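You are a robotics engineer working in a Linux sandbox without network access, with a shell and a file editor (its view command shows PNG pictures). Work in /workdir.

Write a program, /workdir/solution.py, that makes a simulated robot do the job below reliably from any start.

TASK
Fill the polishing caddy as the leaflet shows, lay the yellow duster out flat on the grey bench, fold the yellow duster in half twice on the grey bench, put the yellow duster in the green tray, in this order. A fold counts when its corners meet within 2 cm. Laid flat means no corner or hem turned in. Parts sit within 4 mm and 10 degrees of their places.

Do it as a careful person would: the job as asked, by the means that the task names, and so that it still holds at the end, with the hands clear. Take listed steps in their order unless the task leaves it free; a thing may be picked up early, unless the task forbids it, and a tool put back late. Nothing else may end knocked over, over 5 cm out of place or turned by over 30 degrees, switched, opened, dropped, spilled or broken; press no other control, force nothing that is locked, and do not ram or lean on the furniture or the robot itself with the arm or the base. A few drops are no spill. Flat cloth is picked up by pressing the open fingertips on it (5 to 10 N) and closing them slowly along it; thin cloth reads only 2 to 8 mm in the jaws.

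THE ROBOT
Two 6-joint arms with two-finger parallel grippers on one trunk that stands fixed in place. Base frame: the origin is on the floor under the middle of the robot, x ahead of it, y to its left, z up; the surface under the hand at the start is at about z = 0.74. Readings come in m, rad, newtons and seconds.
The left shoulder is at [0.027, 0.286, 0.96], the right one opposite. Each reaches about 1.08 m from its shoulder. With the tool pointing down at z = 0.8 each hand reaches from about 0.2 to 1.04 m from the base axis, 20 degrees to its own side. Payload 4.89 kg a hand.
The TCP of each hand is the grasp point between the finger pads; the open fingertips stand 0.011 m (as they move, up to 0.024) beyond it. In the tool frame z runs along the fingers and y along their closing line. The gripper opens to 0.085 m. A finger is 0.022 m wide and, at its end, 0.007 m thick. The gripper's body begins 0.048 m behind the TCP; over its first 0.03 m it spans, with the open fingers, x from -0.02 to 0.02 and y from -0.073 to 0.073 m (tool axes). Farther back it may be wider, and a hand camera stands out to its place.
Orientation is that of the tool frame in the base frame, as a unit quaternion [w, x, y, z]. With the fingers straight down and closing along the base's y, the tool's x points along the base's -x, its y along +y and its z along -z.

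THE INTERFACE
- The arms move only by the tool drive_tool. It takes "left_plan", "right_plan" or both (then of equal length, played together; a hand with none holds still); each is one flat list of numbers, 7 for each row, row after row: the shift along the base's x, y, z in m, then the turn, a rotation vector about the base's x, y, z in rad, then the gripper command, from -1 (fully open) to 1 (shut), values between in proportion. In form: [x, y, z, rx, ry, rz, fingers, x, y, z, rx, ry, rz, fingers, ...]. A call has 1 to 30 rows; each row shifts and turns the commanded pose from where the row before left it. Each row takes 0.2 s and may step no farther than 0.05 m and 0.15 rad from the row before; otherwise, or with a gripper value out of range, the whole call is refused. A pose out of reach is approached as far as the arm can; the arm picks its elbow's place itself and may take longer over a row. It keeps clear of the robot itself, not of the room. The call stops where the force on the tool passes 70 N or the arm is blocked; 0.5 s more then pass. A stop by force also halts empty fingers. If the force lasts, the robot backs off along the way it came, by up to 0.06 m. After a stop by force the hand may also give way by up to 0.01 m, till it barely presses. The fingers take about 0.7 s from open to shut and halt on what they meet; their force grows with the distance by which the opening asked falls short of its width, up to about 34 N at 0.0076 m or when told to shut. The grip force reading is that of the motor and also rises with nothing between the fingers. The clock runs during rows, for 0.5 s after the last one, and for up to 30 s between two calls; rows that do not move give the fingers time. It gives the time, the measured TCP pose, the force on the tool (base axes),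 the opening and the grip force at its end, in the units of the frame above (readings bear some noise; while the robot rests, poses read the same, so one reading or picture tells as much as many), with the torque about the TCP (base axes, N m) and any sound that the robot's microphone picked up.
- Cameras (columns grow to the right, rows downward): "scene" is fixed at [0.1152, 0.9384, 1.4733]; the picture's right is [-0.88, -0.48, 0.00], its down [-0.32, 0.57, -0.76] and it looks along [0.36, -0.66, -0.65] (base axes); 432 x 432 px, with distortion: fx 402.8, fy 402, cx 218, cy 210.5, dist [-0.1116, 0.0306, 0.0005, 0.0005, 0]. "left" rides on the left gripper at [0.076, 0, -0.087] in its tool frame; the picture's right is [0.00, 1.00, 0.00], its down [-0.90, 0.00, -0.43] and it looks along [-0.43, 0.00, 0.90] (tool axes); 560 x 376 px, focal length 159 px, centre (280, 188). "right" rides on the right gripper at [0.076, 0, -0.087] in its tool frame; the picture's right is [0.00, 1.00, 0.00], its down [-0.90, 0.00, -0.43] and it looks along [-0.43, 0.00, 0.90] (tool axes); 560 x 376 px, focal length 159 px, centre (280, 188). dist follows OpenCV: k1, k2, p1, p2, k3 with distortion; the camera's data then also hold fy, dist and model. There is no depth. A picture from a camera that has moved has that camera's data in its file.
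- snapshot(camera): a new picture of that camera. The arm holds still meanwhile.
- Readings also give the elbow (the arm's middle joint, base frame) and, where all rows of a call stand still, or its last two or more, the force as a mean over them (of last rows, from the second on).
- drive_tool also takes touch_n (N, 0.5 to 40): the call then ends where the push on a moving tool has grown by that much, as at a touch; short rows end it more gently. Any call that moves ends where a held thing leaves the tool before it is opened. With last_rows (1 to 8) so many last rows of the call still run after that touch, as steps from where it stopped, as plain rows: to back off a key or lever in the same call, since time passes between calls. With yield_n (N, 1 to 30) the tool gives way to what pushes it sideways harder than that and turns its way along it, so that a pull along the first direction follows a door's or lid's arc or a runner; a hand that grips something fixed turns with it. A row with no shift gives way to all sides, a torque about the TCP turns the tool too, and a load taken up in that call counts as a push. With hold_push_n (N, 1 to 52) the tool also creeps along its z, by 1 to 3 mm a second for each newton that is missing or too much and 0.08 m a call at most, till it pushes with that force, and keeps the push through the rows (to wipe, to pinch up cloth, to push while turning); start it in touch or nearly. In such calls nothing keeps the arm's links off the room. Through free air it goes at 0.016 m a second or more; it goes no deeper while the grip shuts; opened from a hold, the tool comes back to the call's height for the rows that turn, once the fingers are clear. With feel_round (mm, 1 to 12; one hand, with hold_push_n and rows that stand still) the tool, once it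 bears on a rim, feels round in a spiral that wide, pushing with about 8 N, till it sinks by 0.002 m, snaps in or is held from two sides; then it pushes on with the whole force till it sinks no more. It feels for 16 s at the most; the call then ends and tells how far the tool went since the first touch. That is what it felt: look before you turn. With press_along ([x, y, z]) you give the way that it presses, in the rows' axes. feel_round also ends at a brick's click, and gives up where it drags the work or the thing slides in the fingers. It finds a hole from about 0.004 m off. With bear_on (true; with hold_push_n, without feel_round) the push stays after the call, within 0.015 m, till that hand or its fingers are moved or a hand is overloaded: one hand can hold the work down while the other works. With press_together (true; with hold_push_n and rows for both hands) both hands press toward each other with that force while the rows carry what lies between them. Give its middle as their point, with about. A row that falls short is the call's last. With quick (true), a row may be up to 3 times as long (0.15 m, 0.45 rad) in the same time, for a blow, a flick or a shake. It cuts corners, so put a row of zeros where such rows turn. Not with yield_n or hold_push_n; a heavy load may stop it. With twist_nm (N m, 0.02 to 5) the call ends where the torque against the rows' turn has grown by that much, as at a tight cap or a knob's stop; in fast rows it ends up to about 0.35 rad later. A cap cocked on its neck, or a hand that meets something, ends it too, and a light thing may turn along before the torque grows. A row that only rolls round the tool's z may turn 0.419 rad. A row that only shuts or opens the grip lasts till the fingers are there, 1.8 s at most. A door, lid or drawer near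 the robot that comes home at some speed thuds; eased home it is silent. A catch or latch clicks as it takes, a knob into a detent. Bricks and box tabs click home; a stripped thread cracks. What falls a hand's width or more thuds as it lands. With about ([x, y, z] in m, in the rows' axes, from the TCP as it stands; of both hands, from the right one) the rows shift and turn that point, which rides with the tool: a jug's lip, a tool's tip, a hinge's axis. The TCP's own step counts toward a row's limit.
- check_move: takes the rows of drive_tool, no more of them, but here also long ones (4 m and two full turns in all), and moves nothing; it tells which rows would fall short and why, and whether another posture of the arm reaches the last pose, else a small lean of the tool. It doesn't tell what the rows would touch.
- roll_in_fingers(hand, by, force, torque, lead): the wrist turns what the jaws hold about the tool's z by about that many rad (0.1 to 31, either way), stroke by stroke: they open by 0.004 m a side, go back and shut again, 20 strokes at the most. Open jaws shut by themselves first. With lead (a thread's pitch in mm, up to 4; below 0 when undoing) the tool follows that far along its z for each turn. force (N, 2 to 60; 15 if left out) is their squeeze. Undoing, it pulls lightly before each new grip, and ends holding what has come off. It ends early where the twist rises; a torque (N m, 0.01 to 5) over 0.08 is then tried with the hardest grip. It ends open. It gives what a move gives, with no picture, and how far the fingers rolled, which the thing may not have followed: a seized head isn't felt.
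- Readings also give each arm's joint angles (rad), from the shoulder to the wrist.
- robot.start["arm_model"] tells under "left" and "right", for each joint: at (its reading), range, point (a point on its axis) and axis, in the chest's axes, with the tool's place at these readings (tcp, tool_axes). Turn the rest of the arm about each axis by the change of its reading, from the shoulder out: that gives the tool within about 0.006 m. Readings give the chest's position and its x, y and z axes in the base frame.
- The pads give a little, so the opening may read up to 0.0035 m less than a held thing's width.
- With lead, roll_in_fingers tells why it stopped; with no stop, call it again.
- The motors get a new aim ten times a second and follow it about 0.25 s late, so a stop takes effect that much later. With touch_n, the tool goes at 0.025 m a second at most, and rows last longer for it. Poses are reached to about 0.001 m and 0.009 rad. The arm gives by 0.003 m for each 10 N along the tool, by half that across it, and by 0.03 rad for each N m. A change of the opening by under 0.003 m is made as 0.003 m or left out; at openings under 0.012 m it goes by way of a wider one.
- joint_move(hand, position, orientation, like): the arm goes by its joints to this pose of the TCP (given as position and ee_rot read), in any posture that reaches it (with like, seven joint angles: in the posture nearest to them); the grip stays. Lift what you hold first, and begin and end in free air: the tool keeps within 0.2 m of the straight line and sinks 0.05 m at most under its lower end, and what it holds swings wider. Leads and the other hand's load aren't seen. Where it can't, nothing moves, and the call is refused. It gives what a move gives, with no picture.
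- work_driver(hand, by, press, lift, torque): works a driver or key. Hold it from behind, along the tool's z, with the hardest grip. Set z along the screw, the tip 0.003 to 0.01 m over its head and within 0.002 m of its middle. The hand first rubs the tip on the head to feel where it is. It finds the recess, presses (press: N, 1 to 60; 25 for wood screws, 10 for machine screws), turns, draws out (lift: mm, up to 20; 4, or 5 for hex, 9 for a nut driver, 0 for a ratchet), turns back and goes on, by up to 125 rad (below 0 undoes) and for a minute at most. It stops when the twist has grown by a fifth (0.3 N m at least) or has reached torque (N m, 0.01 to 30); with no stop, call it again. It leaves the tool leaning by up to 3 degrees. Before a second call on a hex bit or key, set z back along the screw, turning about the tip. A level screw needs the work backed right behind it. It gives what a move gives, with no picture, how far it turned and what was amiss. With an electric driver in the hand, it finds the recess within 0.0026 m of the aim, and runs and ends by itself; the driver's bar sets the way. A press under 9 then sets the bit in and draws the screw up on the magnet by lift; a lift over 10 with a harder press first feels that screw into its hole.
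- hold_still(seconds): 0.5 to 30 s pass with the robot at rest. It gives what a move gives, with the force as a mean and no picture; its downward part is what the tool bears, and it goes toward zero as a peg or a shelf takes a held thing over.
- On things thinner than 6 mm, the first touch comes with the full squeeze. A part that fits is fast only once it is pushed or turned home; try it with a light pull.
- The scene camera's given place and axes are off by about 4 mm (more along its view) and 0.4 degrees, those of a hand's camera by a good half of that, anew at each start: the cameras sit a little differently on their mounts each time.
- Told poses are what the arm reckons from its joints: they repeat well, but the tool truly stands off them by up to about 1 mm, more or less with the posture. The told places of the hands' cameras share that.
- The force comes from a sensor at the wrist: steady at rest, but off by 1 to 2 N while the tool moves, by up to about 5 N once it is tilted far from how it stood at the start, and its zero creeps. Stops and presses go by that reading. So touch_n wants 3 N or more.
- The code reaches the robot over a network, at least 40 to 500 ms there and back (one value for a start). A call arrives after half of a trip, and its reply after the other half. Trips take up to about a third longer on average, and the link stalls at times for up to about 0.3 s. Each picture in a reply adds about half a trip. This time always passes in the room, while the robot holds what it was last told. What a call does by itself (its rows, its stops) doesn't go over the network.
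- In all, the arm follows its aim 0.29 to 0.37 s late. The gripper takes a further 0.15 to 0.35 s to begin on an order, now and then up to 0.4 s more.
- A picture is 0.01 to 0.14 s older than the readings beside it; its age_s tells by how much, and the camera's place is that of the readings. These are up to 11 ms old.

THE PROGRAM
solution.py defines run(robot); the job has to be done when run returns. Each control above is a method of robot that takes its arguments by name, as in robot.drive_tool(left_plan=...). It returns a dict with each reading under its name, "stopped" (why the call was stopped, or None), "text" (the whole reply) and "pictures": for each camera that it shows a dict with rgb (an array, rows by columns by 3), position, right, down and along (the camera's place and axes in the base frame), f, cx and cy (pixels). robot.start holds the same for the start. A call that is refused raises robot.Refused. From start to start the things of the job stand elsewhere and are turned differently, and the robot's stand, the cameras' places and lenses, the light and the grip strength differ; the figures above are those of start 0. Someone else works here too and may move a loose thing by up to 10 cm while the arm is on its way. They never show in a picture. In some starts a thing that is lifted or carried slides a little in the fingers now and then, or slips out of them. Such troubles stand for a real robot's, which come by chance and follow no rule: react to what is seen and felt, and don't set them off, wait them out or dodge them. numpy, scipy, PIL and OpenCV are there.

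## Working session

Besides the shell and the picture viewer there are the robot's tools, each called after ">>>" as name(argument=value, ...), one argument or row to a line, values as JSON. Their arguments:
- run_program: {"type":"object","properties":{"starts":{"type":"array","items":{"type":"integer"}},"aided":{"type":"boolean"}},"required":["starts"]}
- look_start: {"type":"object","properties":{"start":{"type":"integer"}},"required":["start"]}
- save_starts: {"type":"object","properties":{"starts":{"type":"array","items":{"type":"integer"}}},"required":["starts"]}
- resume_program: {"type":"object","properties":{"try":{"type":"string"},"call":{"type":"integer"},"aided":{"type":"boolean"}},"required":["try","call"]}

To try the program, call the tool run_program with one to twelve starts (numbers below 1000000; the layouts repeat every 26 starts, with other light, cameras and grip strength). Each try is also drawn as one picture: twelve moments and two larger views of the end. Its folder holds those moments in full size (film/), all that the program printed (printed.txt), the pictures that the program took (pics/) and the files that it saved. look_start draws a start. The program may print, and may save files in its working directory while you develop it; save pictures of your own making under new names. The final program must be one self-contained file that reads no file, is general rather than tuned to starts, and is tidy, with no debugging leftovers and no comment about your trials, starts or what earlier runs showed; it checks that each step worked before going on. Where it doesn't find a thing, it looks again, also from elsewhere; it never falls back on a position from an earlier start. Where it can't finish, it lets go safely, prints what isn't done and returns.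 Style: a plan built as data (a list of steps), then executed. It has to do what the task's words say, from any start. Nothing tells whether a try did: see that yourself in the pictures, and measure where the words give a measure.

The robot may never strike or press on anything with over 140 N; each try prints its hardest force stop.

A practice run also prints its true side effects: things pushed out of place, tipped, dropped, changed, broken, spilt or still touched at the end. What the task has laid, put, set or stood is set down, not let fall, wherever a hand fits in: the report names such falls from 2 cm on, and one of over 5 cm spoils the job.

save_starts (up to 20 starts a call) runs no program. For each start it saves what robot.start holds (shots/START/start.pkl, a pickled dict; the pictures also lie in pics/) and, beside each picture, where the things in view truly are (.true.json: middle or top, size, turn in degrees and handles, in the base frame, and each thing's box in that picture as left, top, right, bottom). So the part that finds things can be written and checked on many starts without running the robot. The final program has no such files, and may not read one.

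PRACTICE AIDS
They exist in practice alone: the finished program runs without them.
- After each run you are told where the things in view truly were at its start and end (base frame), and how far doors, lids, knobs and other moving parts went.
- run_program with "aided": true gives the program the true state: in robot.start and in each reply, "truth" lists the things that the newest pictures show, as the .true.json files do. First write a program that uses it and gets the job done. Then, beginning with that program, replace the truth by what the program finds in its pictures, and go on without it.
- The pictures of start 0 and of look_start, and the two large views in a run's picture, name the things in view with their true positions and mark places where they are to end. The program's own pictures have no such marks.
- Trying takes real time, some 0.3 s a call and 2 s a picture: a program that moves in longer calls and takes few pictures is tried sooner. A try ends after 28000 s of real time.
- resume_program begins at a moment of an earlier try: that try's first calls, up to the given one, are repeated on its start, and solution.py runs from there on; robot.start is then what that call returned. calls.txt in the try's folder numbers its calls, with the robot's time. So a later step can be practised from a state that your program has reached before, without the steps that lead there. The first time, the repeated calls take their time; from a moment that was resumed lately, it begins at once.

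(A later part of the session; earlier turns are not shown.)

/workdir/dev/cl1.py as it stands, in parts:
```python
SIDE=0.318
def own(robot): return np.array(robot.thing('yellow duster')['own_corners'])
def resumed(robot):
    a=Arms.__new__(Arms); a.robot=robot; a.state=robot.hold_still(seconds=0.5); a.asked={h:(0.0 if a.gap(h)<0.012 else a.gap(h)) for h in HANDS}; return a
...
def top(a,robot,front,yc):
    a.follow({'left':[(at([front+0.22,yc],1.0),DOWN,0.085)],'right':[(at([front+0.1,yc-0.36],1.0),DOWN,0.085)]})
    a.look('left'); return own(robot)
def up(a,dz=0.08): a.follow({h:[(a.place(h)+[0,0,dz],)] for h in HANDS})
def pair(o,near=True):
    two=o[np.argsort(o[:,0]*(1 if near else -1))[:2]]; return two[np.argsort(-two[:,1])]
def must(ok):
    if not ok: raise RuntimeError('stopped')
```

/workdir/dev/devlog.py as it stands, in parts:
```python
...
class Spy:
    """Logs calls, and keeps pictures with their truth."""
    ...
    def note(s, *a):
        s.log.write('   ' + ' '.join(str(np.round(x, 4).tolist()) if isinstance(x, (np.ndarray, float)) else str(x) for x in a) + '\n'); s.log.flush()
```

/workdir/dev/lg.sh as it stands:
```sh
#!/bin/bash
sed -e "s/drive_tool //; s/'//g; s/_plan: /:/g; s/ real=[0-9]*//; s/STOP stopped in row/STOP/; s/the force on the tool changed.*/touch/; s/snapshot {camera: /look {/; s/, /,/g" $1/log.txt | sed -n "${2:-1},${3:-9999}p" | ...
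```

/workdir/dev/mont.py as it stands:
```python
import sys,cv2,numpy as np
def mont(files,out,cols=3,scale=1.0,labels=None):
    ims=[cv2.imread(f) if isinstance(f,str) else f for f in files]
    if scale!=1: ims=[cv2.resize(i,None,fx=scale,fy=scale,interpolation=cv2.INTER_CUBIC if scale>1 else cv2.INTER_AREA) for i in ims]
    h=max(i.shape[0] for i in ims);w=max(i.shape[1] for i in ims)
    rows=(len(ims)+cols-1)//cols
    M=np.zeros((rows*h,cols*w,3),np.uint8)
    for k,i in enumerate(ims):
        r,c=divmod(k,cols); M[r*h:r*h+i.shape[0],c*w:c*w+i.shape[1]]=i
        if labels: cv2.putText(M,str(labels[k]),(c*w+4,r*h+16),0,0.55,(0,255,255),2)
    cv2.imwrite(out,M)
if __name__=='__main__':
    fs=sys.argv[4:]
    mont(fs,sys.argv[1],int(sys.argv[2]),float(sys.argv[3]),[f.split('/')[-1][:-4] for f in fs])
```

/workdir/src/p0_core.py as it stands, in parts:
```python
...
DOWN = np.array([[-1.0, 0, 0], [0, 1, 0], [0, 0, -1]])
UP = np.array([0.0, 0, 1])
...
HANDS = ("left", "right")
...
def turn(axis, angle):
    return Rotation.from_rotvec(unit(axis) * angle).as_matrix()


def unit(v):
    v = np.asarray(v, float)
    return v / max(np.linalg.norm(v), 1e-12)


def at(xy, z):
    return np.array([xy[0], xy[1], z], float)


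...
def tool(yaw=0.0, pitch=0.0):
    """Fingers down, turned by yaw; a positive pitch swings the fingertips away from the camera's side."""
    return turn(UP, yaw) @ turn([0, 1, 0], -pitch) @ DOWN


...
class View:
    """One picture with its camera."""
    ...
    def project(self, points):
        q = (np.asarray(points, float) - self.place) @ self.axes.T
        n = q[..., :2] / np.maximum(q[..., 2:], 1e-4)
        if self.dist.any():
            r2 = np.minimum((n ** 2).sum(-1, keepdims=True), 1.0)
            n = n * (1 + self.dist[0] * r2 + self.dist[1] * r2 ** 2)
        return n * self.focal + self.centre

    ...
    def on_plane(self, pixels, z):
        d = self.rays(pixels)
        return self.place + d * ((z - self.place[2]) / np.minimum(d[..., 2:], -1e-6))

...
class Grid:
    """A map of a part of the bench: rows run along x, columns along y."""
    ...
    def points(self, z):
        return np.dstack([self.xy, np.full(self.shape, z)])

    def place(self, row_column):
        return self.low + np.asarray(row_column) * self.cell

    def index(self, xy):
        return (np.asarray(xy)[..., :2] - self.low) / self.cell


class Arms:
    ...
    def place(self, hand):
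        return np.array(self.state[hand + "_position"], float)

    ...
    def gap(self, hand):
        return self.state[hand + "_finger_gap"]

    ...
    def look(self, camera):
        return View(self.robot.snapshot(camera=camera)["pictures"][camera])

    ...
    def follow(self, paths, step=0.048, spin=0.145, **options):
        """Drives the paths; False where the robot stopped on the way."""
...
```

```bash
cd /workdir; dev/lg.sh runs/013_start1 1 99 200 | grep -v "look {right}"
cat > dev/rect.py <<'E'
import sys,pickle,glob,numpy as np,cv2
sys.path.insert(0,'/workdir/dev'); sys.path.insert(0,'/workdir/src')
from p0_core import *
from mont import mont
def load(f):
    d=pickle.load(open(f,'rb')); cam=f.split('_')[-1][:-4]; return d,View(d['pictures'][cam])
def duster(d):
    for t in d.get('truth') or []:
        if t['name']=='yellow duster': return t
def rect(f,low,high,cell=0.001,z=0.742,marks=True):
    d,v=load(f); g=Grid(low,high,cell)
    px=v.project(g.points(z)).astype(np.float32)
    im=cv2.remap(v.rgb,px[...,0],px[...,1],cv2.INTER_CUBIC)[...,::-1].copy()
    t=duster(d)
    if t and marks:
        for k,c in enumerate(t['own_corners']):
            p=g.index(v.on_plane(v.project(np.array(c)),z)); cv2.circle(im,(int(round(p[1])),int(round(p[0]))),4,[(0,0,255),(0,160,0),(255,0,0),(255,0,255)][k],1)
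    return im
if __name__=='__main__':
    run=sys.argv[1]; low=eval(sys.argv[2]); high=eval(sys.argv[3]); cell=float(sys.argv[4]); cols=int(sys.argv[5])
    fs=[glob.glob(f'{run}/snap{int(k):03d}_*.pkl')[0] for k in sys.argv[6:]]
    mont([rect(f,low,high,cell) for f in fs],'/workdir/view/a.png',cols,1,sys.argv[6:])
E
python dev/rect.py runs/013_start1 "(0.42,0.0)" "(0.84,0.42)" 0.0008 2 7 12
```

```text
#1 t=122.1 hold_still {seconds: 0.5} 
#2 t= look {left}  snap001 open=0.86 top=0.767 own=[[0.749,0.364,0.767],[0.75,0.075,0.747],[0.511,0.07,0.741],[0.516,0.388,0.741]]
#3 t=124.9 {left:8,right:8} left:p=[0.5337,0.3693,0.7704] F=[0.2,0.7,0.0] gap=0.0343 gf=0.1 right:p=[0.5296,0.0873,0.7704] F=[0.6,-0.1,-0.7] gap=0.0343 gf=0.1
#4 t=126.3 {left:1,right:1,touch_n: 4} left:p=[0.5333,0.3702,0.7649] F=[0.0,0.0,1.3] gap=0.0347 gf=0.3 right:p=[0.529,0.0876,0.7646] F=[0.2,-0.2,-0.4] gap=0.0343 gf=0.0 STOP 1 (left hand): touch
#5 t=133.8 {left:5,right:5,hold_push_n: 7} left:p=[0.5332,0.3695,0.7653] F=[-0.6,-0.2,8.1] gap=0.0 gf=23.5 right:p=[0.5293,0.0884,0.7652] F=[-0.5,1.7,6.8] gap=0.0027 gf=4.0
#6 t=135.2 {left:3,right:3} left:p=[0.5331,0.3694,0.7756] F=[0.0,0.2,-0.1] gap=0.0 gf=24.5 right:p=[0.5291,0.0873,0.7737] F=[0.0,0.1,-1.0] gap=0.0023 gf=3.5
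   repinch [left]
#7 t=136.5 {left:2} left:p=[0.5367,0.3681,0.7711] F=[0.3,-0.1,0.2] gap=0.0339 gf=0.0
#8 t=138.1 {left:1,touch_n: 4} left:p=[0.536,0.3675,0.7649] F=[0.1,0.4,1.7] gap=0.0339 gf=0.1 STOP 1 (left hand): touch
#9 t=141.5 {left:5,hold_push_n: 7} left:p=[0.5365,0.3667,0.766] F=[0.7,0.2,1.7] gap=0.0012 gf=29.8
#10 t=143.0 {left:3} left:p=[0.5359,0.3676,0.7751] F=[0.3,0.2,-0.6] gap=0.0012 gf=30.3
#11 t=146.7 {left:14,right:14} left:p=[0.4098,0.3346,1.0995] F=[0.2,0.3,0.1] gap=0.0012 gf=29.8 right:p=[0.4096,0.0745,1.0999] F=[0.4,0.5,-1.2] gap=0.0023 gf=3.2
#12 t=148.7 {left:1,right:1,touch_n: 3} left:p=[0.4103,0.353,1.1005] F=[0.3,0.0,0.0] gap=0.0 gf=20.0 right:p=[0.4099,0.0566,1.0997] F=[0.2,-0.8,-1.1] gap=0.0023 gf=3.3 STOP 1 (left hand): touch
#13 t= look {scene}  snap002 open=0.14 top=1.086 own=[[0.43,-0.12,0.719],[0.532,0.024,0.815],[0.394,0.041,1.086],[0.389,0.081,0.792]]
#14 t=153.7 {left:19,right:19} left:p=[0.76,0.351,0.7686] F=[0.0,0.0,-0.3] gap=0.0 gf=20.4 right:p=[0.7601,0.0586,0.7688] F=[-0.2,-0.1,-0.2] gap=0.0023 gf=3.8
#15 t= look {left}  snap003 open=0.3 top=0.779 own=[[0.384,0.07,0.715],[0.518,0.094,0.754],[0.744,0.043,0.755],[0.534,0.126,0.747]]
#17 t=156.3 {left:2,right:2} left:p=[0.7598,0.3512,0.7684] F=[-0.1,0.2,-0.3] gap=0.0402 gf=0.0 right:p=[0.7598,0.0587,0.7686] F=[0.1,-0.2,-0.2] gap=0.0406 gf=0.1
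#18 t=157.5 {left:2,right:2} left:p=[0.76,0.3511,0.818] F=[0.0,0.1,-0.1] gap=0.0402 gf=0.0 right:p=[0.7598,0.059,0.8182] F=[-0.3,-0.4,-0.5] gap=0.0406 gf=0.0
#19 t= look {left}  snap005 open=0.32 top=0.78 own=[[0.385,0.072,0.709],[0.516,0.095,0.75],[0.756,0.056,0.775],[0.534,0.126,0.747]]
#21 t=160.7 {left:8,right:8} left:p=[0.6704,0.2047,1.0007] F=[-0.3,0.1,0.1] gap=0.085 gf=0.1 right:p=[0.5495,-0.1557,0.9995] F=[-0.3,0.2,-0.4] gap=0.085 gf=0.1
#22 t= look {left}  snap007 open=0.32 top=0.78 own=[[0.385,0.072,0.709],[0.516,0.095,0.75],[0.755,0.055,0.774],[0.534,0.126,0.747]]
#23 t=163.3 {left:8,right:8} left:p=[0.5189,0.0933,0.8235] F=[6.2,17.5,-5.2] gap=0.0304 gf=0.2 right:p=[0.4109,0.0419,0.8249] F=[-5.7,-17.5,5.2] gap=0.0296 gf=0.0
#24 t=164.2 {left:2,right:2,touch_n: 4} left:p=[0.5186,0.0928,0.8232] F=[0.3,0.8,-0.5] gap=0.0304 gf=0.1 right:p=[0.4111,0.0424,0.8245] F=[0.3,-0.5,-0.8] gap=0.0296 gf=0.1 STOP 1 (left hand): the arm 
#25 t=167.1 {left:5,right:5,hold_push_n: 7} left:p=[0.5187,0.0933,0.811] F=[0.2,0.3,0.6] gap=0.0 gf=21.5 right:p=[0.411,0.0419,0.8111] F=[0.2,0.3,-0.2] gap=0.0 gf=24.2 TEXT stops so far: 1
#26 t=168.5 {left:3,right:3} left:p=[0.5184,0.0931,0.8236] F=[0.0,0.0,0.2] gap=0.0 gf=21.8 right:p=[0.4109,0.0418,0.8226] F=[0.3,-0.5,-0.7] gap=0.0 gf=24.3 TEXT stops so far: 1
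   repinch [left,right]
#27 t=170.3 {left:2,right:2} left:p=[0.5126,0.0884,0.8162] F=[4.8,20.6,-2.9] gap=0.03 gf=0.0 right:p=[0.4079,0.046,0.8182] F=[-4.5,-20.7,2.5] gap=0.03 gf=0.2 TEXT stops so far: 1
#28 t=171.5 {left:2,right:2,touch_n: 4} left:p=[0.5121,0.088,0.8121] F=[0.1,0.8,-0.3] gap=0.03 gf=0.0 right:p=[0.4082,0.046,0.8139] F=[0.1,-0.2,-0.1] gap=0.03 gf=0.0 STOP 2 (left hand): touch
#29 t=174.0 {left:5,right:5,hold_push_n: 7} left:p=[0.5123,0.0874,0.8017] F=[0.8,1.6,-0.3] gap=0.0 gf=24.6 right:p=[0.4079,0.0472,0.8041] F=[-1.0,-1.3,1.0] gap=0.0 gf=24.3 TEXT stops so far: 1
#30 t=175.5 {left:3,right:3} left:p=[0.5124,0.0875,0.8137] F=[0.8,1.9,-0.7] gap=0.0 gf=24.1 right:p=[0.4077,0.0473,0.8154] F=[-0.8,-1.0,-0.9] gap=0.0 gf=24.1 TEXT stops so far: 1
   repinch [left,right]
#31 t=176.4 {left:2,right:2} left:p=[0.5124,0.0875,0.8137] F=[0.3,1.0,0.2] gap=0.0164 gf=0.1 right:p=[0.4078,0.0474,0.8153] F=[-0.1,-0.3,-0.8] gap=0.0218 gf=0.0 STOP 1 (left hand): the arm was blocked
#32 t=177.7 {left:2,right:2,touch_n: 4} left:p=[0.5114,0.0871,0.8096] F=[0.7,1.3,-0.2] gap=0.03 gf=0.0 right:p=[0.4074,0.0471,0.8111] F=[-0.7,-0.8,-0.9] gap=0.03 gf=0.1 STOP 1 (left hand): touch
#33 t=180.2 {left:5,right:5,hold_push_n: 7} left:p=[0.5116,0.0857,0.7984] F=[1.1,4.2,-0.3] gap=0.0 gf=24.7 right:p=[0.4081,0.0482,0.8003] F=[-1.5,-3.6,0.1] gap=0.0 gf=24.6 TEXT stops so far: 2
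#34 t=181.7 {left:3,right:3} left:p=[0.5112,0.0861,0.8106] F=[1.9,2.7,-0.2] gap=0.0 gf=24.3 right:p=[0.4078,0.0475,0.8121] F=[-1.1,-2.9,-1.0] gap=0.0 gf=23.8 TEXT stops so far: 2
   repinch [left,right]Traceback (most recent call last):
  File "/workdir/dev/rect.py", line 21, in <module>
    fs=[glob.glob(f'{run}/snap{int(k):03d}_*.pkl')[0] for k in sys.argv[6:]]
        ~~~~~~~~~~~~~~~~~~~~~~~~~~~~~~~~~~~~~~~~~~^^^
IndexError: list index out of range
```

View /workdir/view/a.png

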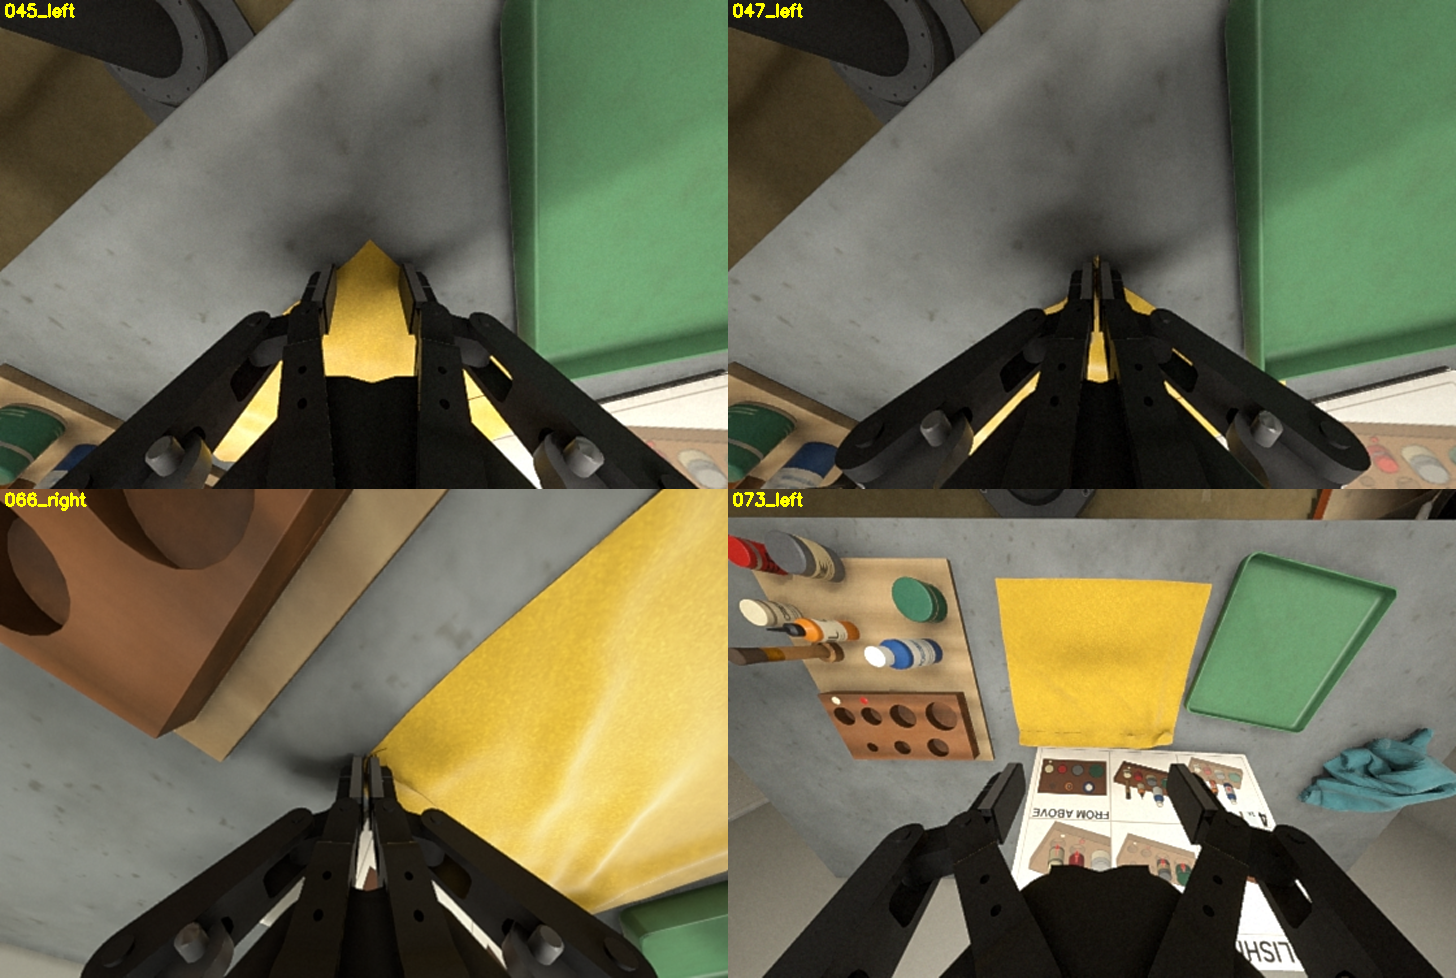

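```bash
cd /workdir; python - <<'E'
import sys; sys.path.insert(0,'dev')
from rect import *
ims=[]
for f in ['runs/013_start1/snap004_right.pkl','runs/013_start1/snap006_right.pkl','runs/010_start1/snap008_left.pkl','runs/010_start1/snap009_right.pkl']:
    d,v=load(f); im=v.rgb[40:260,130:430,::-1]; ims.append(cv2.resize(im,None,fx=2.4,fy=2.4,interpolation=cv2.INTER_CUBIC))
mont(ims,'view/a.png',2)
E
```

```text
(no output)
```

View /workdir/view/a.png

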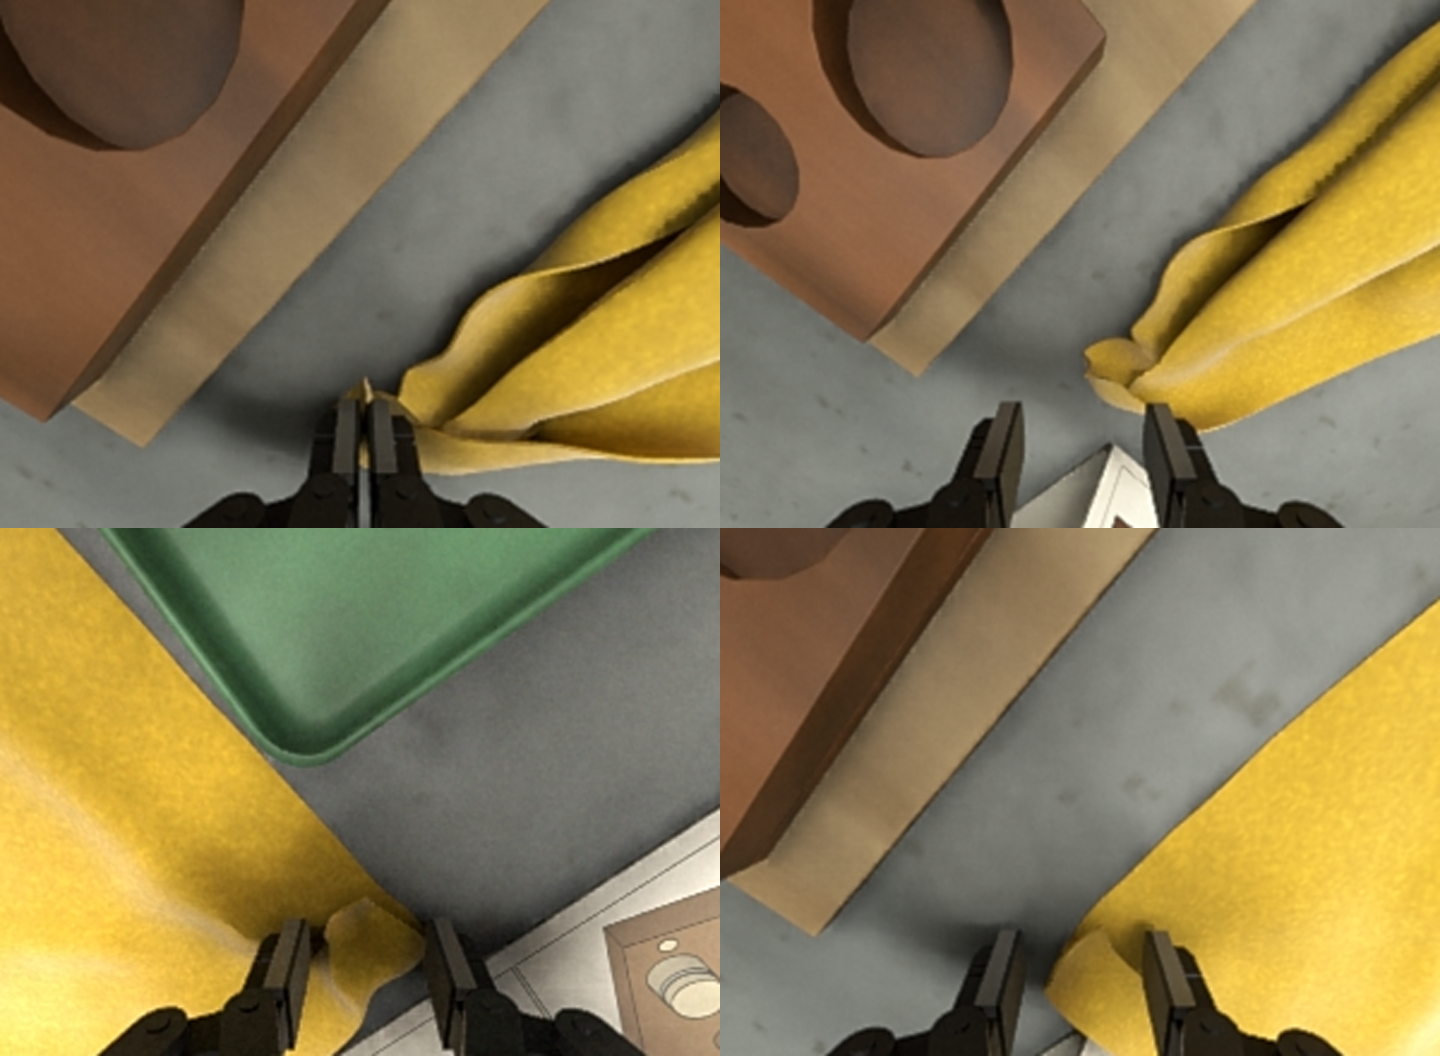

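```bash
cd /workdir; cat >> dev/cl1.py <<'E'
def hem_spots(a,cl,cr,fwd,gap=0.045,side=0.014,edge=0.004):
    h=unit((cl-cr)[:2]); n=np.array([h[1],-h[0]]); n*=np.sign(n@fwd); a.into=n
    y=math.atan2(h[1],h[0])
    return {'left':(cl[:2]-h*side+n*(gap/2+edge),tool(y+math.pi)),'right':(cr[:2]+h*side+n*(gap/2+edge),tool(y))}
def pinchN(a, spots, gap=0.045, push=7):
    todo=dict(spots)
    for k in range(3):
        must(a.follow({h:[(at(q,0.82),R,gap),(at(q,0.770),)] for h,(q,R) in todo.items()}))
        a.follow({h:[(at(q,0.755),)] for h,(q,R) in todo.items()},touch_n=4)
        a.follow({h:[(None,),(None,),(None,None,gap*0.5),(None,None,0.),(None,)] for h in todo},hold_push_n=push)
        a.follow({h:[(a.place(h)+[0,0,0.012],),(None,),(None,)] for h in todo})
        todo={h:(q+0.004*a.into,R) for h,(q,R) in todo.items() if a.gap(h)<0.0014}
        if not todo: return True
        a.robot.note('repinch',list(todo))
    raise RuntimeError('pinch')
def holding(a,hands=HANDS): must(all(a.gap(h)>0.0008 for h in hands))
def spread(a,hands,gap,push=4):
    a.follow({h:[(at(a.place(h),0.755),)] for h in hands},touch_n=3)
    a.follow({h:[(None,),(None,None,gap*0.33),(None,None,gap*0.66),(None,None,gap),(None,)] for h in hands},hold_push_n=push)
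E
cat > dev/exp7.py <<'E'
def run(robot):
    robot=Spy(robot); a=resumed(robot)
    front=0.45; yc=0.205
    a.look('left'); o=own(robot)
    pinchN(a,hem_spots(a,*pair(o),np.array([1.,0])))
    a.look('left')
    span=0.275; Y={'left':yc+span/2,'right':yc-span/2}; xs=front+0.30
    R={'left':tool(-math.pi/2),'right':tool(math.pi/2)}
    must(a.follow({k:[(at([0.6,Y[k]],0.9),R[k]),(at([0.66,Y[k]],1.07),),(at([xs,Y[k]],1.07),)] for k in HANDS},step=0.04))
    a.follow({'left':[(at([xs,yc+span/2+0.03],1.07),)],'right':[(at([xs,yc-span/2-0.03],1.07),)]},touch_n=2)
    holding(a); a.look('scene')
    yl,yr=a.place('left')[1]-0.003,a.place('right')[1]+0.003
    must(a.follow({h:[(at([xs-0.01,y],1.035),),(at([xs-0.25,y],0.80),),(at([front-0.04,y],0.765),)] for h,y in (('left',yl),('right',yr))},step=0.03))
    holding(a); a.look('left')
    a.follow({h:[(None,None,0.045),(None,)] for h in HANDS})
    up(a,0.08); a.look('left')
    o=top(a,robot,front,yc)
    cl,cr=pair(o,False)
    q={'left':cl[:2]+[-0.016,-0.035],'right':cr[:2]+[-0.016,0.035]}
    must(a.follow({h:[(at(q[h],0.82),DOWN,0.03),(at(q[h],0.770),)] for h in HANDS}))
    a.follow({h:[(at(q[h],0.755),)] for h in HANDS},touch_n=3)
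    goal={'left':np.array([front+0.328-0.016,yc+0.159-0.035]),'right':np.array([front+0.328-0.016,yc-0.159+0.035])}
    a.follow({h:[(None,),(None,),(at(goal[h],a.place(h)[2]),)] for h in HANDS},step=0.015,hold_push_n=4)
    up(a,0.06)
    o=top(a,robot,front,yc)
    pinchN(a,hem_spots(a,*pair(o),np.array([1.,0])))
    xs=front+0.06
    must(a.follow({k:[(at([0.55,Y[k]],0.9),R[k]),(at([0.58,Y[k]],1.06),),(at([xs,Y[k]],1.06),)] for k in HANDS},step=0.04))
    a.follow({'left':[(at([xs,yc+span/2+0.03],1.06),)],'right':[(at([xs,yc-span/2-0.03],1.06),)]},touch_n=2)
    holding(a); a.look('scene')
    yl,yr=a.place('left')[1]-0.003,a.place('right')[1]+0.003; Y={'left':yl,'right':yr}
    must(a.follow({h:[(at([xs+0.01,Y[h]],1.025),),(at([xs+0.17,Y[h]],0.88),),(at([xs+0.19,Y[h]],0.87),)] for h in HANDS},step=0.03))
    a.look('left'); o=own(robot); low=o[np.argsort(o[:,2])[:2]]; low=dict(zip(HANDS,low[np.argsort(-low[:,1])]))
    xe={h:low[h][0]+0.0265 for h in HANDS}
    must(a.follow({h:[(at([xe[h]+0.09,Y[h]],0.862),),(at([xe[h]+0.03,Y[h]],0.82),),(at([xe[h],Y[h]],0.773),)] for h in HANDS},step=0.03))
    a.look('left')
    spread(a,HANDS,0.045)
    up(a,0.05); a.look('left'); a.look('right')
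    o=top(a,robot,front,yc)
E
cat src/p0_core.py dev/devlog.py dev/cl1.py dev/exp7.py > solution.py
```

```text
(no output)
```

>>> resume_program(
  try="010_start1",
  call=55,
  aided=true,
)

```text
start 1: the program ran to its end; ended at 201 s after 41 calls; force stops 0; side effects: none; picture: runs/014_start1/film.png
truly, at the start (base frame, m): green wax tin middle [0.544, -0.029, 0.767], turned 176.0 degrees; steel wool roll middle [0.498, -0.155, 0.773], turned 41.0 degrees; red touch-up pot middle [0.495, -0.223, 0.769], turned 45.0 degrees; cream touch-up pot middle [0.56, -0.245, 0.769], turned 127.0 degrees; blue polish bottle middle [0.61, -0.05, 0.797], turned -90.0 degrees; orange oil bottle middle [0.581, -0.167, 0.795], turned -157.0 degrees; round dusting brush middle [0.61, -0.21, 0.801], turned -90.0 degrees; yellow duster middle [0.641, 0.199, 0.758], its own corners [[0.705, 0.241, 0.741], [0.737, 0.153, 0.741], [0.605, 0.224, 0.758], [0.604, 0.304, 0.741]], 26% lying open; grey bench top [0.845, 0.2, 0.74], turned -90.0 degrees; duster tray top [0.616, 0.511, 0.744], turned -101.0 degrees; polishing caddy middle [0.74, -0.13, 0.761], turned -90.0 degrees; caddy board middle [0.655, -0.13, 0.751], turned -90.0 degrees; green tray middle [0.616, 0.511, 0.751], turned -101.0 degrees; caddy leaflet middle [0.89, 0.311, 0.873], turned -93.0 degrees
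truly, at the end (base frame, m): green wax tin middle [0.544, -0.029, 0.767], turned 176.0 degrees; steel wool roll middle [0.498, -0.155, 0.773], turned 41.0 degrees; red touch-up pot middle [0.495, -0.223, 0.769], turned 45.0 degrees; cream touch-up pot middle [0.56, -0.245, 0.769], turned 127.0 degrees; blue polish bottle middle [0.61, -0.05, 0.797], turned -90.0 degrees; orange oil bottle middle [0.581, -0.167, 0.795], turned -157.0 degrees; round dusting brush middle [0.61, -0.21, 0.801], turned -90.0 degrees; yellow duster middle [0.586, 0.204, 0.744], its own corners [[0.547, 0.362, 0.741], [0.546, 0.047, 0.741], [0.573, 0.048, 0.743], [0.557, 0.355, 0.743]], 47% lying open; grey bench top [0.845, 0.2, 0.74], turned -90.0 degrees; duster tray top [0.616, 0.511, 0.744], turned -101.0 degrees; caddy board middle [0.655, -0.13, 0.751], turned -90.0 degrees; caddy leaflet middle [0.89, 0.311, 0.873], turned -93.0 degrees; polishing caddy middle [0.74, -0.13, 0.761], turned -90.0 degrees; green tray middle [0.616, 0.511, 0.751], turned -101.0 degrees
```

```bash
cd /workdir; dev/lg.sh runs/014_start1 1 99 200 | grep -v "look {right}"
```

```text
#1 t=122.1 hold_still {seconds: 0.5} 
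#2 t= look {left}  snap001 open=0.86 top=0.767 own=[[0.749,0.364,0.767],[0.75,0.075,0.747],[0.511,0.07,0.741],[0.516,0.388,0.741]]
#3 t=125.9 {left:13,right:13} left:p=[0.5425,0.3725,0.7699] F=[0.6,0.5,-0.3] gap=0.0452 gf=0.1 right:p=[0.5383,0.0839,0.7703] F=[0.3,-0.4,-0.2] gap=0.0452 gf=0.1
#4 t=127.4 {left:1,right:1,touch_n: 4} left:p=[0.5431,0.3734,0.7635] F=[0.5,0.0,1.3] gap=0.0456 gf=0.3 right:p=[0.5386,0.0838,0.763] F=[-0.3,0.0,1.1] gap=0.0452 gf=0.2 STOP 1 (left hand): touch
#5 t=135.3 {left:5,right:5,hold_push_n: 7} left:p=[0.543,0.3733,0.7655] F=[1.7,0.4,7.4] gap=0.0027 gf=6.6 right:p=[0.539,0.0838,0.7652] F=[0.5,0.5,8.2] gap=0.0031 gf=4.4
#6 t=136.7 {left:3,right:3} left:p=[0.5424,0.3734,0.7757] F=[-0.1,-0.1,0.0] gap=0.0027 gf=6.1 right:p=[0.538,0.0833,0.7732] F=[0.3,-0.2,-1.0] gap=0.0027 gf=3.3
#7 t= look {left}  snap002 open=0.8 top=0.767 own=[[0.736,0.363,0.767],[0.738,0.071,0.75],[0.525,0.069,0.741],[0.53,0.387,0.741]]
#8 t=140.3 {left:12,right:12} left:p=[0.7501,0.3422,1.0701] F=[-0.2,-0.3,-0.1] gap=0.0027 gf=5.4 right:p=[0.7494,0.0675,1.0709] F=[0.1,-0.2,-0.7] gap=0.0027 gf=3.2
#9 t=142.0 {left:1,right:1,touch_n: 2} left:p=[0.7501,0.3541,1.0697] F=[0.1,0.2,-0.3] gap=0.0027 gf=5.9 right:p=[0.75,0.0563,1.0689] F=[-0.1,-0.4,-0.4] gap=0.0027 gf=2.3 STOP 1 (right hand): touch
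#10 t= look {scene}  snap003 open=0.08 top=1.06 own=[[0.758,0.363,0.777],[0.751,0.052,0.776],[0.747,0.051,1.031],[0.742,0.365,1.03]]
#11 t=146.8 {left:18,right:18} left:p=[0.4096,0.3505,0.7649] F=[0.0,0.2,-0.1] gap=0.0027 gf=5.7 right:p=[0.4105,0.0598,0.7659] F=[0.3,-0.1,-0.7] gap=0.0027 gf=3.5
#12 t= look {left}  snap004 open=0.88 top=0.756 own=[[0.678,0.366,0.741],[0.681,0.051,0.741],[0.406,0.054,0.727],[0.411,0.361,0.724]]
#13 t=149.0 {left:2,right:2} left:p=[0.4098,0.3504,0.765] F=[0.2,0.0,0.2] gap=0.0452 gf=0.0 right:p=[0.4106,0.0598,0.7659] F=[0.3,-0.1,-0.5] gap=0.0456 gf=0.1
#14 t=150.3 {left:2,right:2} left:p=[0.4098,0.3506,0.8445] F=[0.1,0.4,-0.5] gap=0.0452 gf=0.0 right:p=[0.4107,0.0595,0.845] F=[0.3,-0.2,-1.0] gap=0.0456 gf=0.1
#15 t= look {left}  snap005 open=0.76 top=0.748 own=[[0.678,0.366,0.741],[0.681,0.051,0.741],[0.443,0.052,0.663],[0.449,0.361,0.663]]
#16 t=153.7 {left:11,right:11} left:p=[0.6707,0.205,0.9989] F=[-0.1,-0.3,-0.1] gap=0.085 gf=0.1 right:p=[0.5502,-0.1549,1.0009] F=[0.3,0.0,-0.8] gap=0.085 gf=0.0
#17 t= look {left}  snap006 open=0.76 top=0.748 own=[[0.678,0.366,0.741],[0.681,0.051,0.741],[0.443,0.052,0.663],[0.449,0.361,0.663]]
#18 t=156.7 {left:9,right:9} left:p=[0.6625,0.3312,0.7704] F=[0.0,-0.1,0.2] gap=0.0304 gf=0.0 right:p=[0.6648,0.086,0.7697] F=[0.1,0.0,-0.3] gap=0.03 gf=0.2
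#19 t=158.1 {left:1,right:1,touch_n: 3} left:p=[0.662,0.3311,0.7651] F=[0.0,0.7,1.4] gap=0.0304 gf=0.4 right:p=[0.6652,0.0859,0.7646] F=[-0.3,-0.1,1.6] gap=0.0304 gf=0.1 STOP 1 (right hand): touch
#20 t=160.8 {left:9,right:9,hold_push_n: 4} left:p=[0.7623,0.3288,0.7649] F=[-1.4,0.0,4.8] gap=0.0304 gf=0.6 right:p=[0.7608,0.0816,0.7645] F=[-1.6,0.4,3.9] gap=0.0304 gf=1.4
#21 t=162.1 {left:2,right:2} left:p=[0.7621,0.3286,0.8226] F=[0.3,0.0,-0.2] gap=0.0304 gf=0.0 right:p=[0.7614,0.0803,0.8218] F=[0.2,-0.3,-0.6] gap=0.03 gf=0.0
#22 t=165.4 {left:8,right:8} left:p=[0.6711,0.2057,1.0011] F=[0.0,-0.2,-0.1] gap=0.085 gf=0.1 right:p=[0.55,-0.1544,0.9999] F=[0.4,0.0,-1.0] gap=0.085 gf=0.0
#23 t= look {left}  snap007 open=1.0 top=0.744 own=[[0.778,0.364,0.741],[0.775,0.047,0.741],[0.46,0.053,0.741],[0.462,0.365,0.741]]
#24 t=170.3 {left:13,right:13} left:p=[0.4871,0.3503,0.7691] F=[0.4,0.2,0.2] gap=0.0452 gf=0.0 right:p=[0.4859,0.0669,0.7699] F=[0.1,0.0,-0.2] gap=0.0452 gf=0.1
#25 t=171.8 {left:1,right:1,touch_n: 4} left:p=[0.4883,0.3507,0.7634] F=[0.1,0.5,1.7] gap=0.0452 gf=0.1 right:p=[0.4871,0.0668,0.7634] F=[-0.3,-0.3,0.2] gap=0.0452 gf=0.0 STOP 1 (left hand): touch
#26 t=179.4 {left:5,right:5,hold_push_n: 7} left:p=[0.4879,0.3502,0.7662] F=[0.3,-0.2,0.9] gap=0.0027 gf=7.0 right:p=[0.4875,0.0669,0.7652] F=[-1.9,-1.3,8.2] gap=0.0023 gf=30.1
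#27 t=180.9 {left:3,right:3} left:p=[0.4881,0.3504,0.7763] F=[0.3,0.8,-0.4] gap=0.0027 gf=6.3 right:p=[0.4872,0.0665,0.7734] F=[0.0,-1.0,-1.0] gap=0.0023 gf=29.9
#28 t=183.9 {left:11,right:11} left:p=[0.5101,0.3424,1.0602] F=[0.0,0.7,-0.6] gap=0.0027 gf=6.5 right:p=[0.5094,0.0676,1.0601] F=[0.1,0.0,-0.6] gap=0.0023 gf=29.4
#29 t=185.4 {left:1,right:1,touch_n: 2} left:p=[0.5103,0.3499,1.0601] F=[0.3,-0.7,-0.3] gap=0.0027 gf=6.7 right:p=[0.5096,0.06,1.0599] F=[0.0,0.6,-0.5] gap=0.0023 gf=30.0 STOP 1 (left hand): touch
#30 t= look {scene}  snap008 open=0.08 top=1.051 own=[[0.517,0.362,0.766],[0.516,0.047,0.766],[0.504,0.046,1.023],[0.505,0.362,1.02]]
#31 t=188.8 {left:11,right:11} left:p=[0.6997,0.3469,0.8698] F=[-0.2,0.1,0.0] gap=0.0027 gf=6.6 right:p=[0.7004,0.0627,0.8706] F=[-0.6,0.1,-0.5] gap=0.0023 gf=29.9
#32 t= look {left}  snap009 open=0.62 top=0.862 own=[[0.547,0.362,0.741],[0.546,0.047,0.741],[0.692,0.048,0.835],[0.693,0.359,0.83]]
#33 t=191.5 {left:7,right:7} left:p=[0.5738,0.3471,0.7732] F=[0.3,0.2,-0.1] gap=0.0027 gf=6.5 right:p=[0.5729,0.0636,0.777] F=[0.0,-1.1,7.0] gap=0.0023 gf=29.9
#34 t= look {left}  snap010 open=0.47 top=0.767 own=[[0.547,0.361,0.741],[0.546,0.047,0.741],[0.572,0.049,0.741],[0.561,0.357,0.743]]
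#35 t=193.0 {left:1,right:1,touch_n: 3} left:p=[0.5733,0.3471,0.7726] F=[-0.1,0.1,-1.1] gap=0.0027 gf=6.3 right:p=[0.5714,0.064,0.7771] F=[0.1,-0.3,3.1] gap=0.0023 gf=29.9 STOP 1 (right hand): touch
#36 t=195.7 {left:5,right:5,hold_push_n: 4} left:p=[0.5739,0.347,0.7651] F=[0.3,0.2,0.8] gap=0.0449 gf=0.2 right:p=[0.5719,0.0632,0.7675] F=[-0.3,-0.4,-0.4] gap=0.0456 gf=0.1
#37 t=197.0 {left:2,right:2} left:p=[0.5739,0.3468,0.8146] F=[-0.1,0.2,-0.2] gap=0.0449 gf=0.0 right:p=[0.5716,0.0631,0.8164] F=[-0.1,-0.5,-1.4] gap=0.0456 gf=0.1
#38 t= look {left}  snap011 open=0.47 top=0.766 own=[[0.547,0.362,0.741],[0.546,0.047,0.741],[0.573,0.048,0.743],[0.557,0.355,0.743]]
#40 t=200.7 {left:11,right:11} left:p=[0.6692,0.2049,1.0005] F=[0.4,0.1,-0.3] gap=0.0846 gf=0.1 right:p=[0.55,-0.1547,1.001] F=[0.1,-0.3,-1.0] gap=0.085 gf=0.1
#41 t= look {left}  snap013 open=0.47 top=0.766 own=[[0.547,0.362,0.741],[0.546,0.047,0.741],[0.573,0.048,0.743],[0.557,0.355,0.743]]
```

```bash
cd /workdir; python - <<'E'
import sys; sys.path.insert(0,'dev')
from rect import *
r='runs/014_start1/'
ims=[rect(r+'snap007_left.pkl',(0.42,0.0),(0.82,0.42),0.0008),rect(r+'snap013_left.pkl',(0.42,0.0),(0.82,0.42),0.0008)]
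for f in ['snap009_left.pkl','snap010_left.pkl','snap011_left.pkl','snap012_right.pkl']:
    d,v=load(r+f); im=v.rgb[0:280,130:430,::-1]; ims.append(cv2.resize(im,None,fx=1.75,fy=1.75,interpolation=cv2.INTER_CUBIC))
mont(ims,'view/a.png',3)
E
```

```text
(no output)
```

View /workdir/view/a.png

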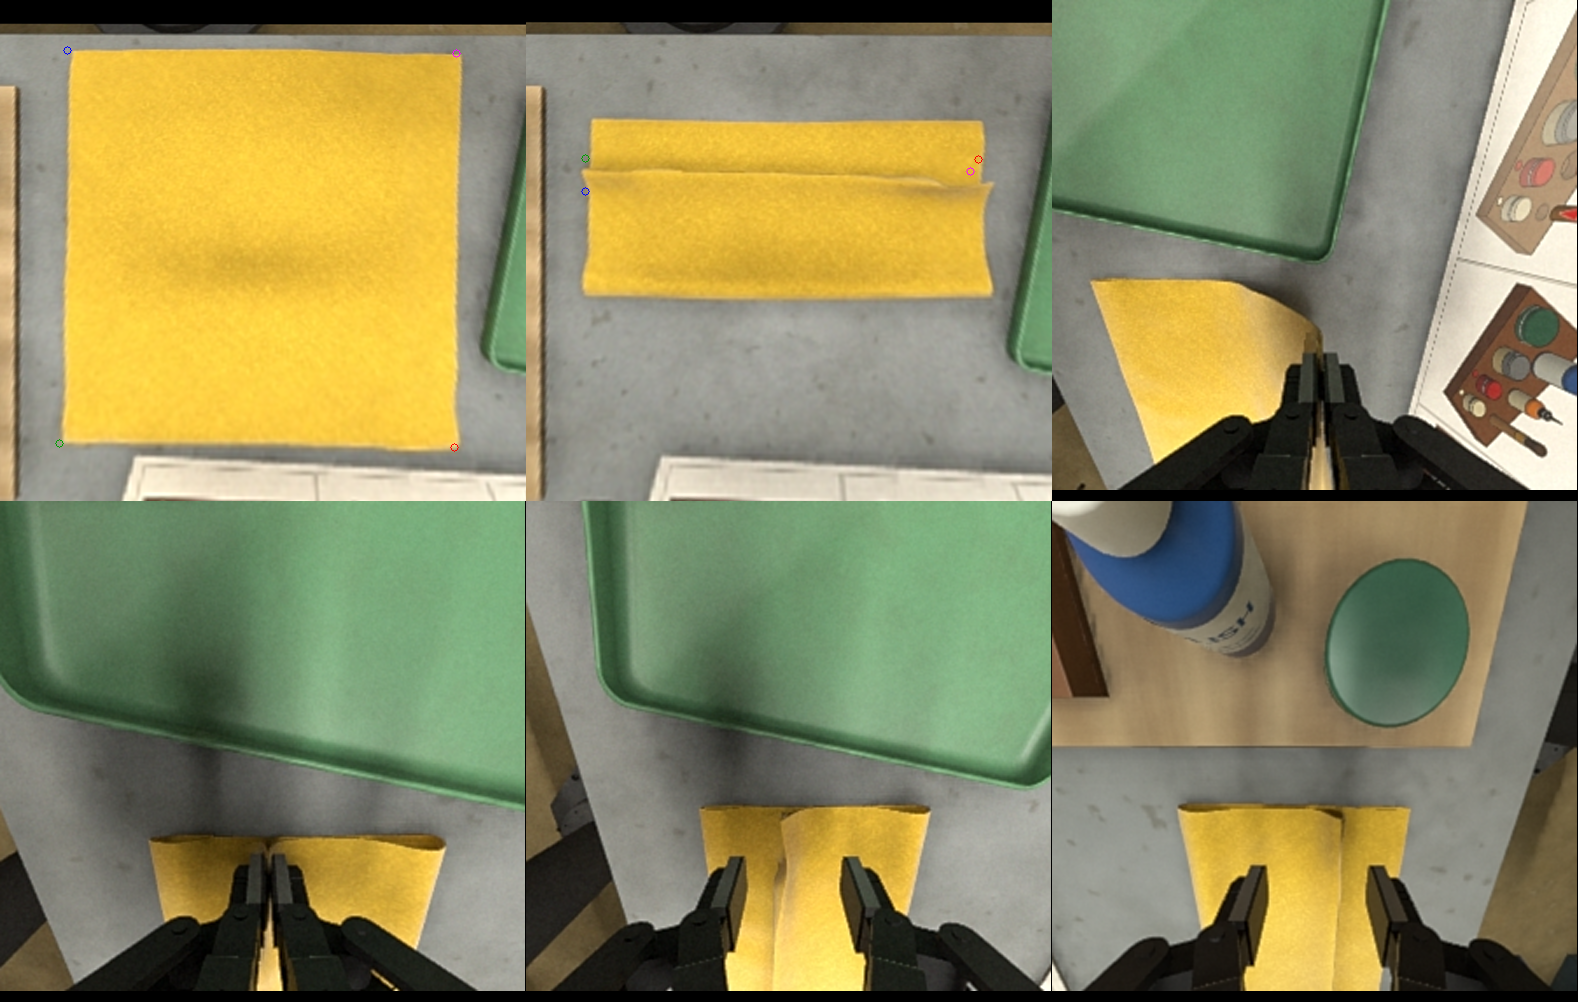

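```bash
cd /workdir; grep -n "16[45]\.[0-9] s" runs/014_start1/calls.txt; cat >> dev/cl1.py <<'E'
def tilt_out(d,ang):
    """tool whose camera faces d (2-vector), body leaning toward d"""
    return tool(math.atan2(-d[1],-d[0]),ang)
def iron_open(a,hands,out,gap=0.045,extra=0.0):
    a.follow({h:[(at(a.place(h),0.755),)] for h in hands},touch_n=3)
    a.follow({h:[(None,),(None,),(None,)] for h in hands},hold_push_n=5)
    p={h:a.place(h) for h in hands}
    a.follow({h:[(p[h]+at(out*(gap/2+extra)*k/3,0),None,gap*k/3) for k in (1,2,3)]+[(None,)] for h in hands},hold_push_n=5)
def press_drag(a,q,goal,R,gap=0.03,push=4):
    must(a.follow({h:[(at(q[h],0.82),R[h],gap),(at(q[h],0.772),)] for h in q}))
    a.follow({h:[(at(q[h],0.755),)] for h in q},touch_n=3)
    a.follow({h:[(None,),(None,),(at(goal[h],a.place(h)[2]),)] for h in q},step=0.015,hold_push_n=push)
    a.follow({h:[(a.place(h)+[0,0,0.06],)] for h in q})
E
cat > dev/exp8.py <<'E'
def run(robot):
    robot=Spy(robot); a=resumed(robot)
    front=0.45; yc=0.205
    a.look('left'); o=own(robot)
    sp=hem_spots(a,*pair(o),np.array([1.,0])); sp['right']=(sp['right'][0],turn(UP,math.pi)@sp['right'][1])
    sp['left']=(sp['left'][0],tool(-math.pi/2)); sp['right']=(sp['right'][0],tool(-math.pi/2))
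    pinchN(a,sp)
    span=0.275; Y={'left':yc+span/2,'right':yc-span/2}; xs=front-0.03
    must(a.follow({k:[(at([0.55,Y[k]],0.9),),(at([0.56,Y[k]],1.05),),(at([xs,Y[k]],1.05),)] for k in HANDS},step=0.04))
    a.follow({'left':[(at([xs,yc+span/2+0.03],1.05),)],'right':[(at([xs,yc-span/2-0.03],1.05),)]},touch_n=2)
    holding(a)
    yl,yr=a.place('left')[1]-0.002,a.place('right')[1]+0.002; Y={'left':yl,'right':yr}
    xb=front+0.04; xf=xb+0.157
    must(a.follow({h:[(at([xs,Y[h]],0.97),),(at([front+0.10,Y[h]],0.90),),(at([xf+0.015,Y[h]],0.865),)] for h in HANDS},step=0.03))
    a.look('left'); o=own(robot); low=o[np.argsort(o[:,2])[:2]]; low=dict(zip(HANDS,low[np.argsort(-low[:,1])]))
    path={}
    for h in HANDS:
        xf=low[h][0]+0.157
        path[h]=[(at([xf-0.108*math.cos(t),Y[h]],0.766+0.108*math.sin(t)),) for t in (1.4,1.1,0.8,0.5,0.22)]+[(at([xf-0.103,Y[h]],0.772),)]
    must(a.follow(path,step=0.03))
    a.look('left')
    iron_open(a,HANDS,np.array([-1.,0]),0.042,0.003)
    up(a,0.05); a.look('left')
    o=top(a,robot,front,yc)
    xf=o[:,0].mean()+0.157
    q={'left':np.array([xf-0.03,yc+0.12]),'right':np.array([xf-0.03,yc-0.12])}
    press_drag(a,q,{h:q[h]+[0.02,0] for h in q},{h:tool(0) for h in q})
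    o=top(a,robot,front,yc)
    c=o[np.argsort(-o[:,1])[:2]].mean(0)
    sp={'left':(c[:2]+[0.014,-0.0265],tilt_out([-1,0],0.2)),'right':(c[:2]+[0.157-0.018,-0.0265],tool(0,-0.2))}
    a.follow({h:[(at(q+[-0.03 if h=='left' else 0.03,0],0.9),R,0.045)] for h,(q,R) in sp.items()})
    a.into=np.array([0,-1.])
    pinchN(a,sp)
    a.look('left'); a.look('scene')
    must(a.follow({h:[(a.place(h)+[0,-0.03,0.07],)] for h in HANDS}))
    a.look('left'); a.look('scene')
E
cat src/p0_core.py dev/devlog.py dev/cl1.py dev/exp8.py > solution.py
```

```text
77:77 165.4 s drive_tool
78:78 165.7 s snapshot
```

>>> resume_program(
  try="014_start1",
  call=77,
  aided=true,
)

```text
start 1: the program crashed; ended at 244 s after 38 calls; force stops 0; side effects: none; picture: runs/015_start1/film.png
truly, at the start (base frame, m): green wax tin middle [0.544, -0.029, 0.767], turned 176.0 degrees; steel wool roll middle [0.498, -0.155, 0.773], turned 41.0 degrees; red touch-up pot middle [0.495, -0.223, 0.769], turned 45.0 degrees; cream touch-up pot middle [0.56, -0.245, 0.769], turned 127.0 degrees; blue polish bottle middle [0.61, -0.05, 0.797], turned -90.0 degrees; orange oil bottle middle [0.581, -0.167, 0.795], turned -157.0 degrees; round dusting brush middle [0.61, -0.21, 0.801], turned -90.0 degrees; yellow duster middle [0.641, 0.199, 0.758], its own corners [[0.705, 0.241, 0.741], [0.737, 0.153, 0.741], [0.605, 0.224, 0.758], [0.604, 0.304, 0.741]], 26% lying open; grey bench top [0.845, 0.2, 0.74], turned -90.0 degrees; duster tray top [0.616, 0.511, 0.744], turned -101.0 degrees; polishing caddy middle [0.74, -0.13, 0.761], turned -90.0 degrees; caddy board middle [0.655, -0.13, 0.751], turned -90.0 degrees; green tray middle [0.616, 0.511, 0.751], turned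 -101.0 degrees; caddy leaflet middle [0.89, 0.311, 0.873], turned -93.0 degrees
truly, at the end (base frame, m): green wax tin middle [0.544, -0.029, 0.767], turned 176.0 degrees; steel wool roll middle [0.498, -0.155, 0.773], turned 41.0 degrees; red touch-up pot middle [0.495, -0.223, 0.769], turned 45.0 degrees; cream touch-up pot middle [0.56, -0.245, 0.769], turned 127.0 degrees; blue polish bottle middle [0.61, -0.05, 0.797], turned -90.0 degrees; orange oil bottle middle [0.581, -0.167, 0.795], turned -157.0 degrees; round dusting brush middle [0.61, -0.21, 0.801], turned -90.0 degrees; yellow duster middle [0.537, 0.203, 0.743], its own corners [[0.456, 0.358, 0.749], [0.461, 0.044, 0.743], [0.473, 0.049, 0.743], [0.47, 0.358, 0.743]], 53% lying open; duster tray top [0.616, 0.511, 0.744], turned -101.0 degrees; green tray middle [0.616, 0.511, 0.751], turned -101.0 degrees; caddy leaflet middle [0.89, 0.311, 0.873], turned -93.0 degrees; caddy board middle [0.655, -0.13, 0.751], turned -90.0 degrees
Traceback (most recent call last):
  File "solution.py", line 305, in run
    pinchN(a,sp)
    ~~~~~~^^^^^^
  File "solution.py", line 255, in pinchN
    raise RuntimeError('pinch')
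RuntimeError: pinch
```

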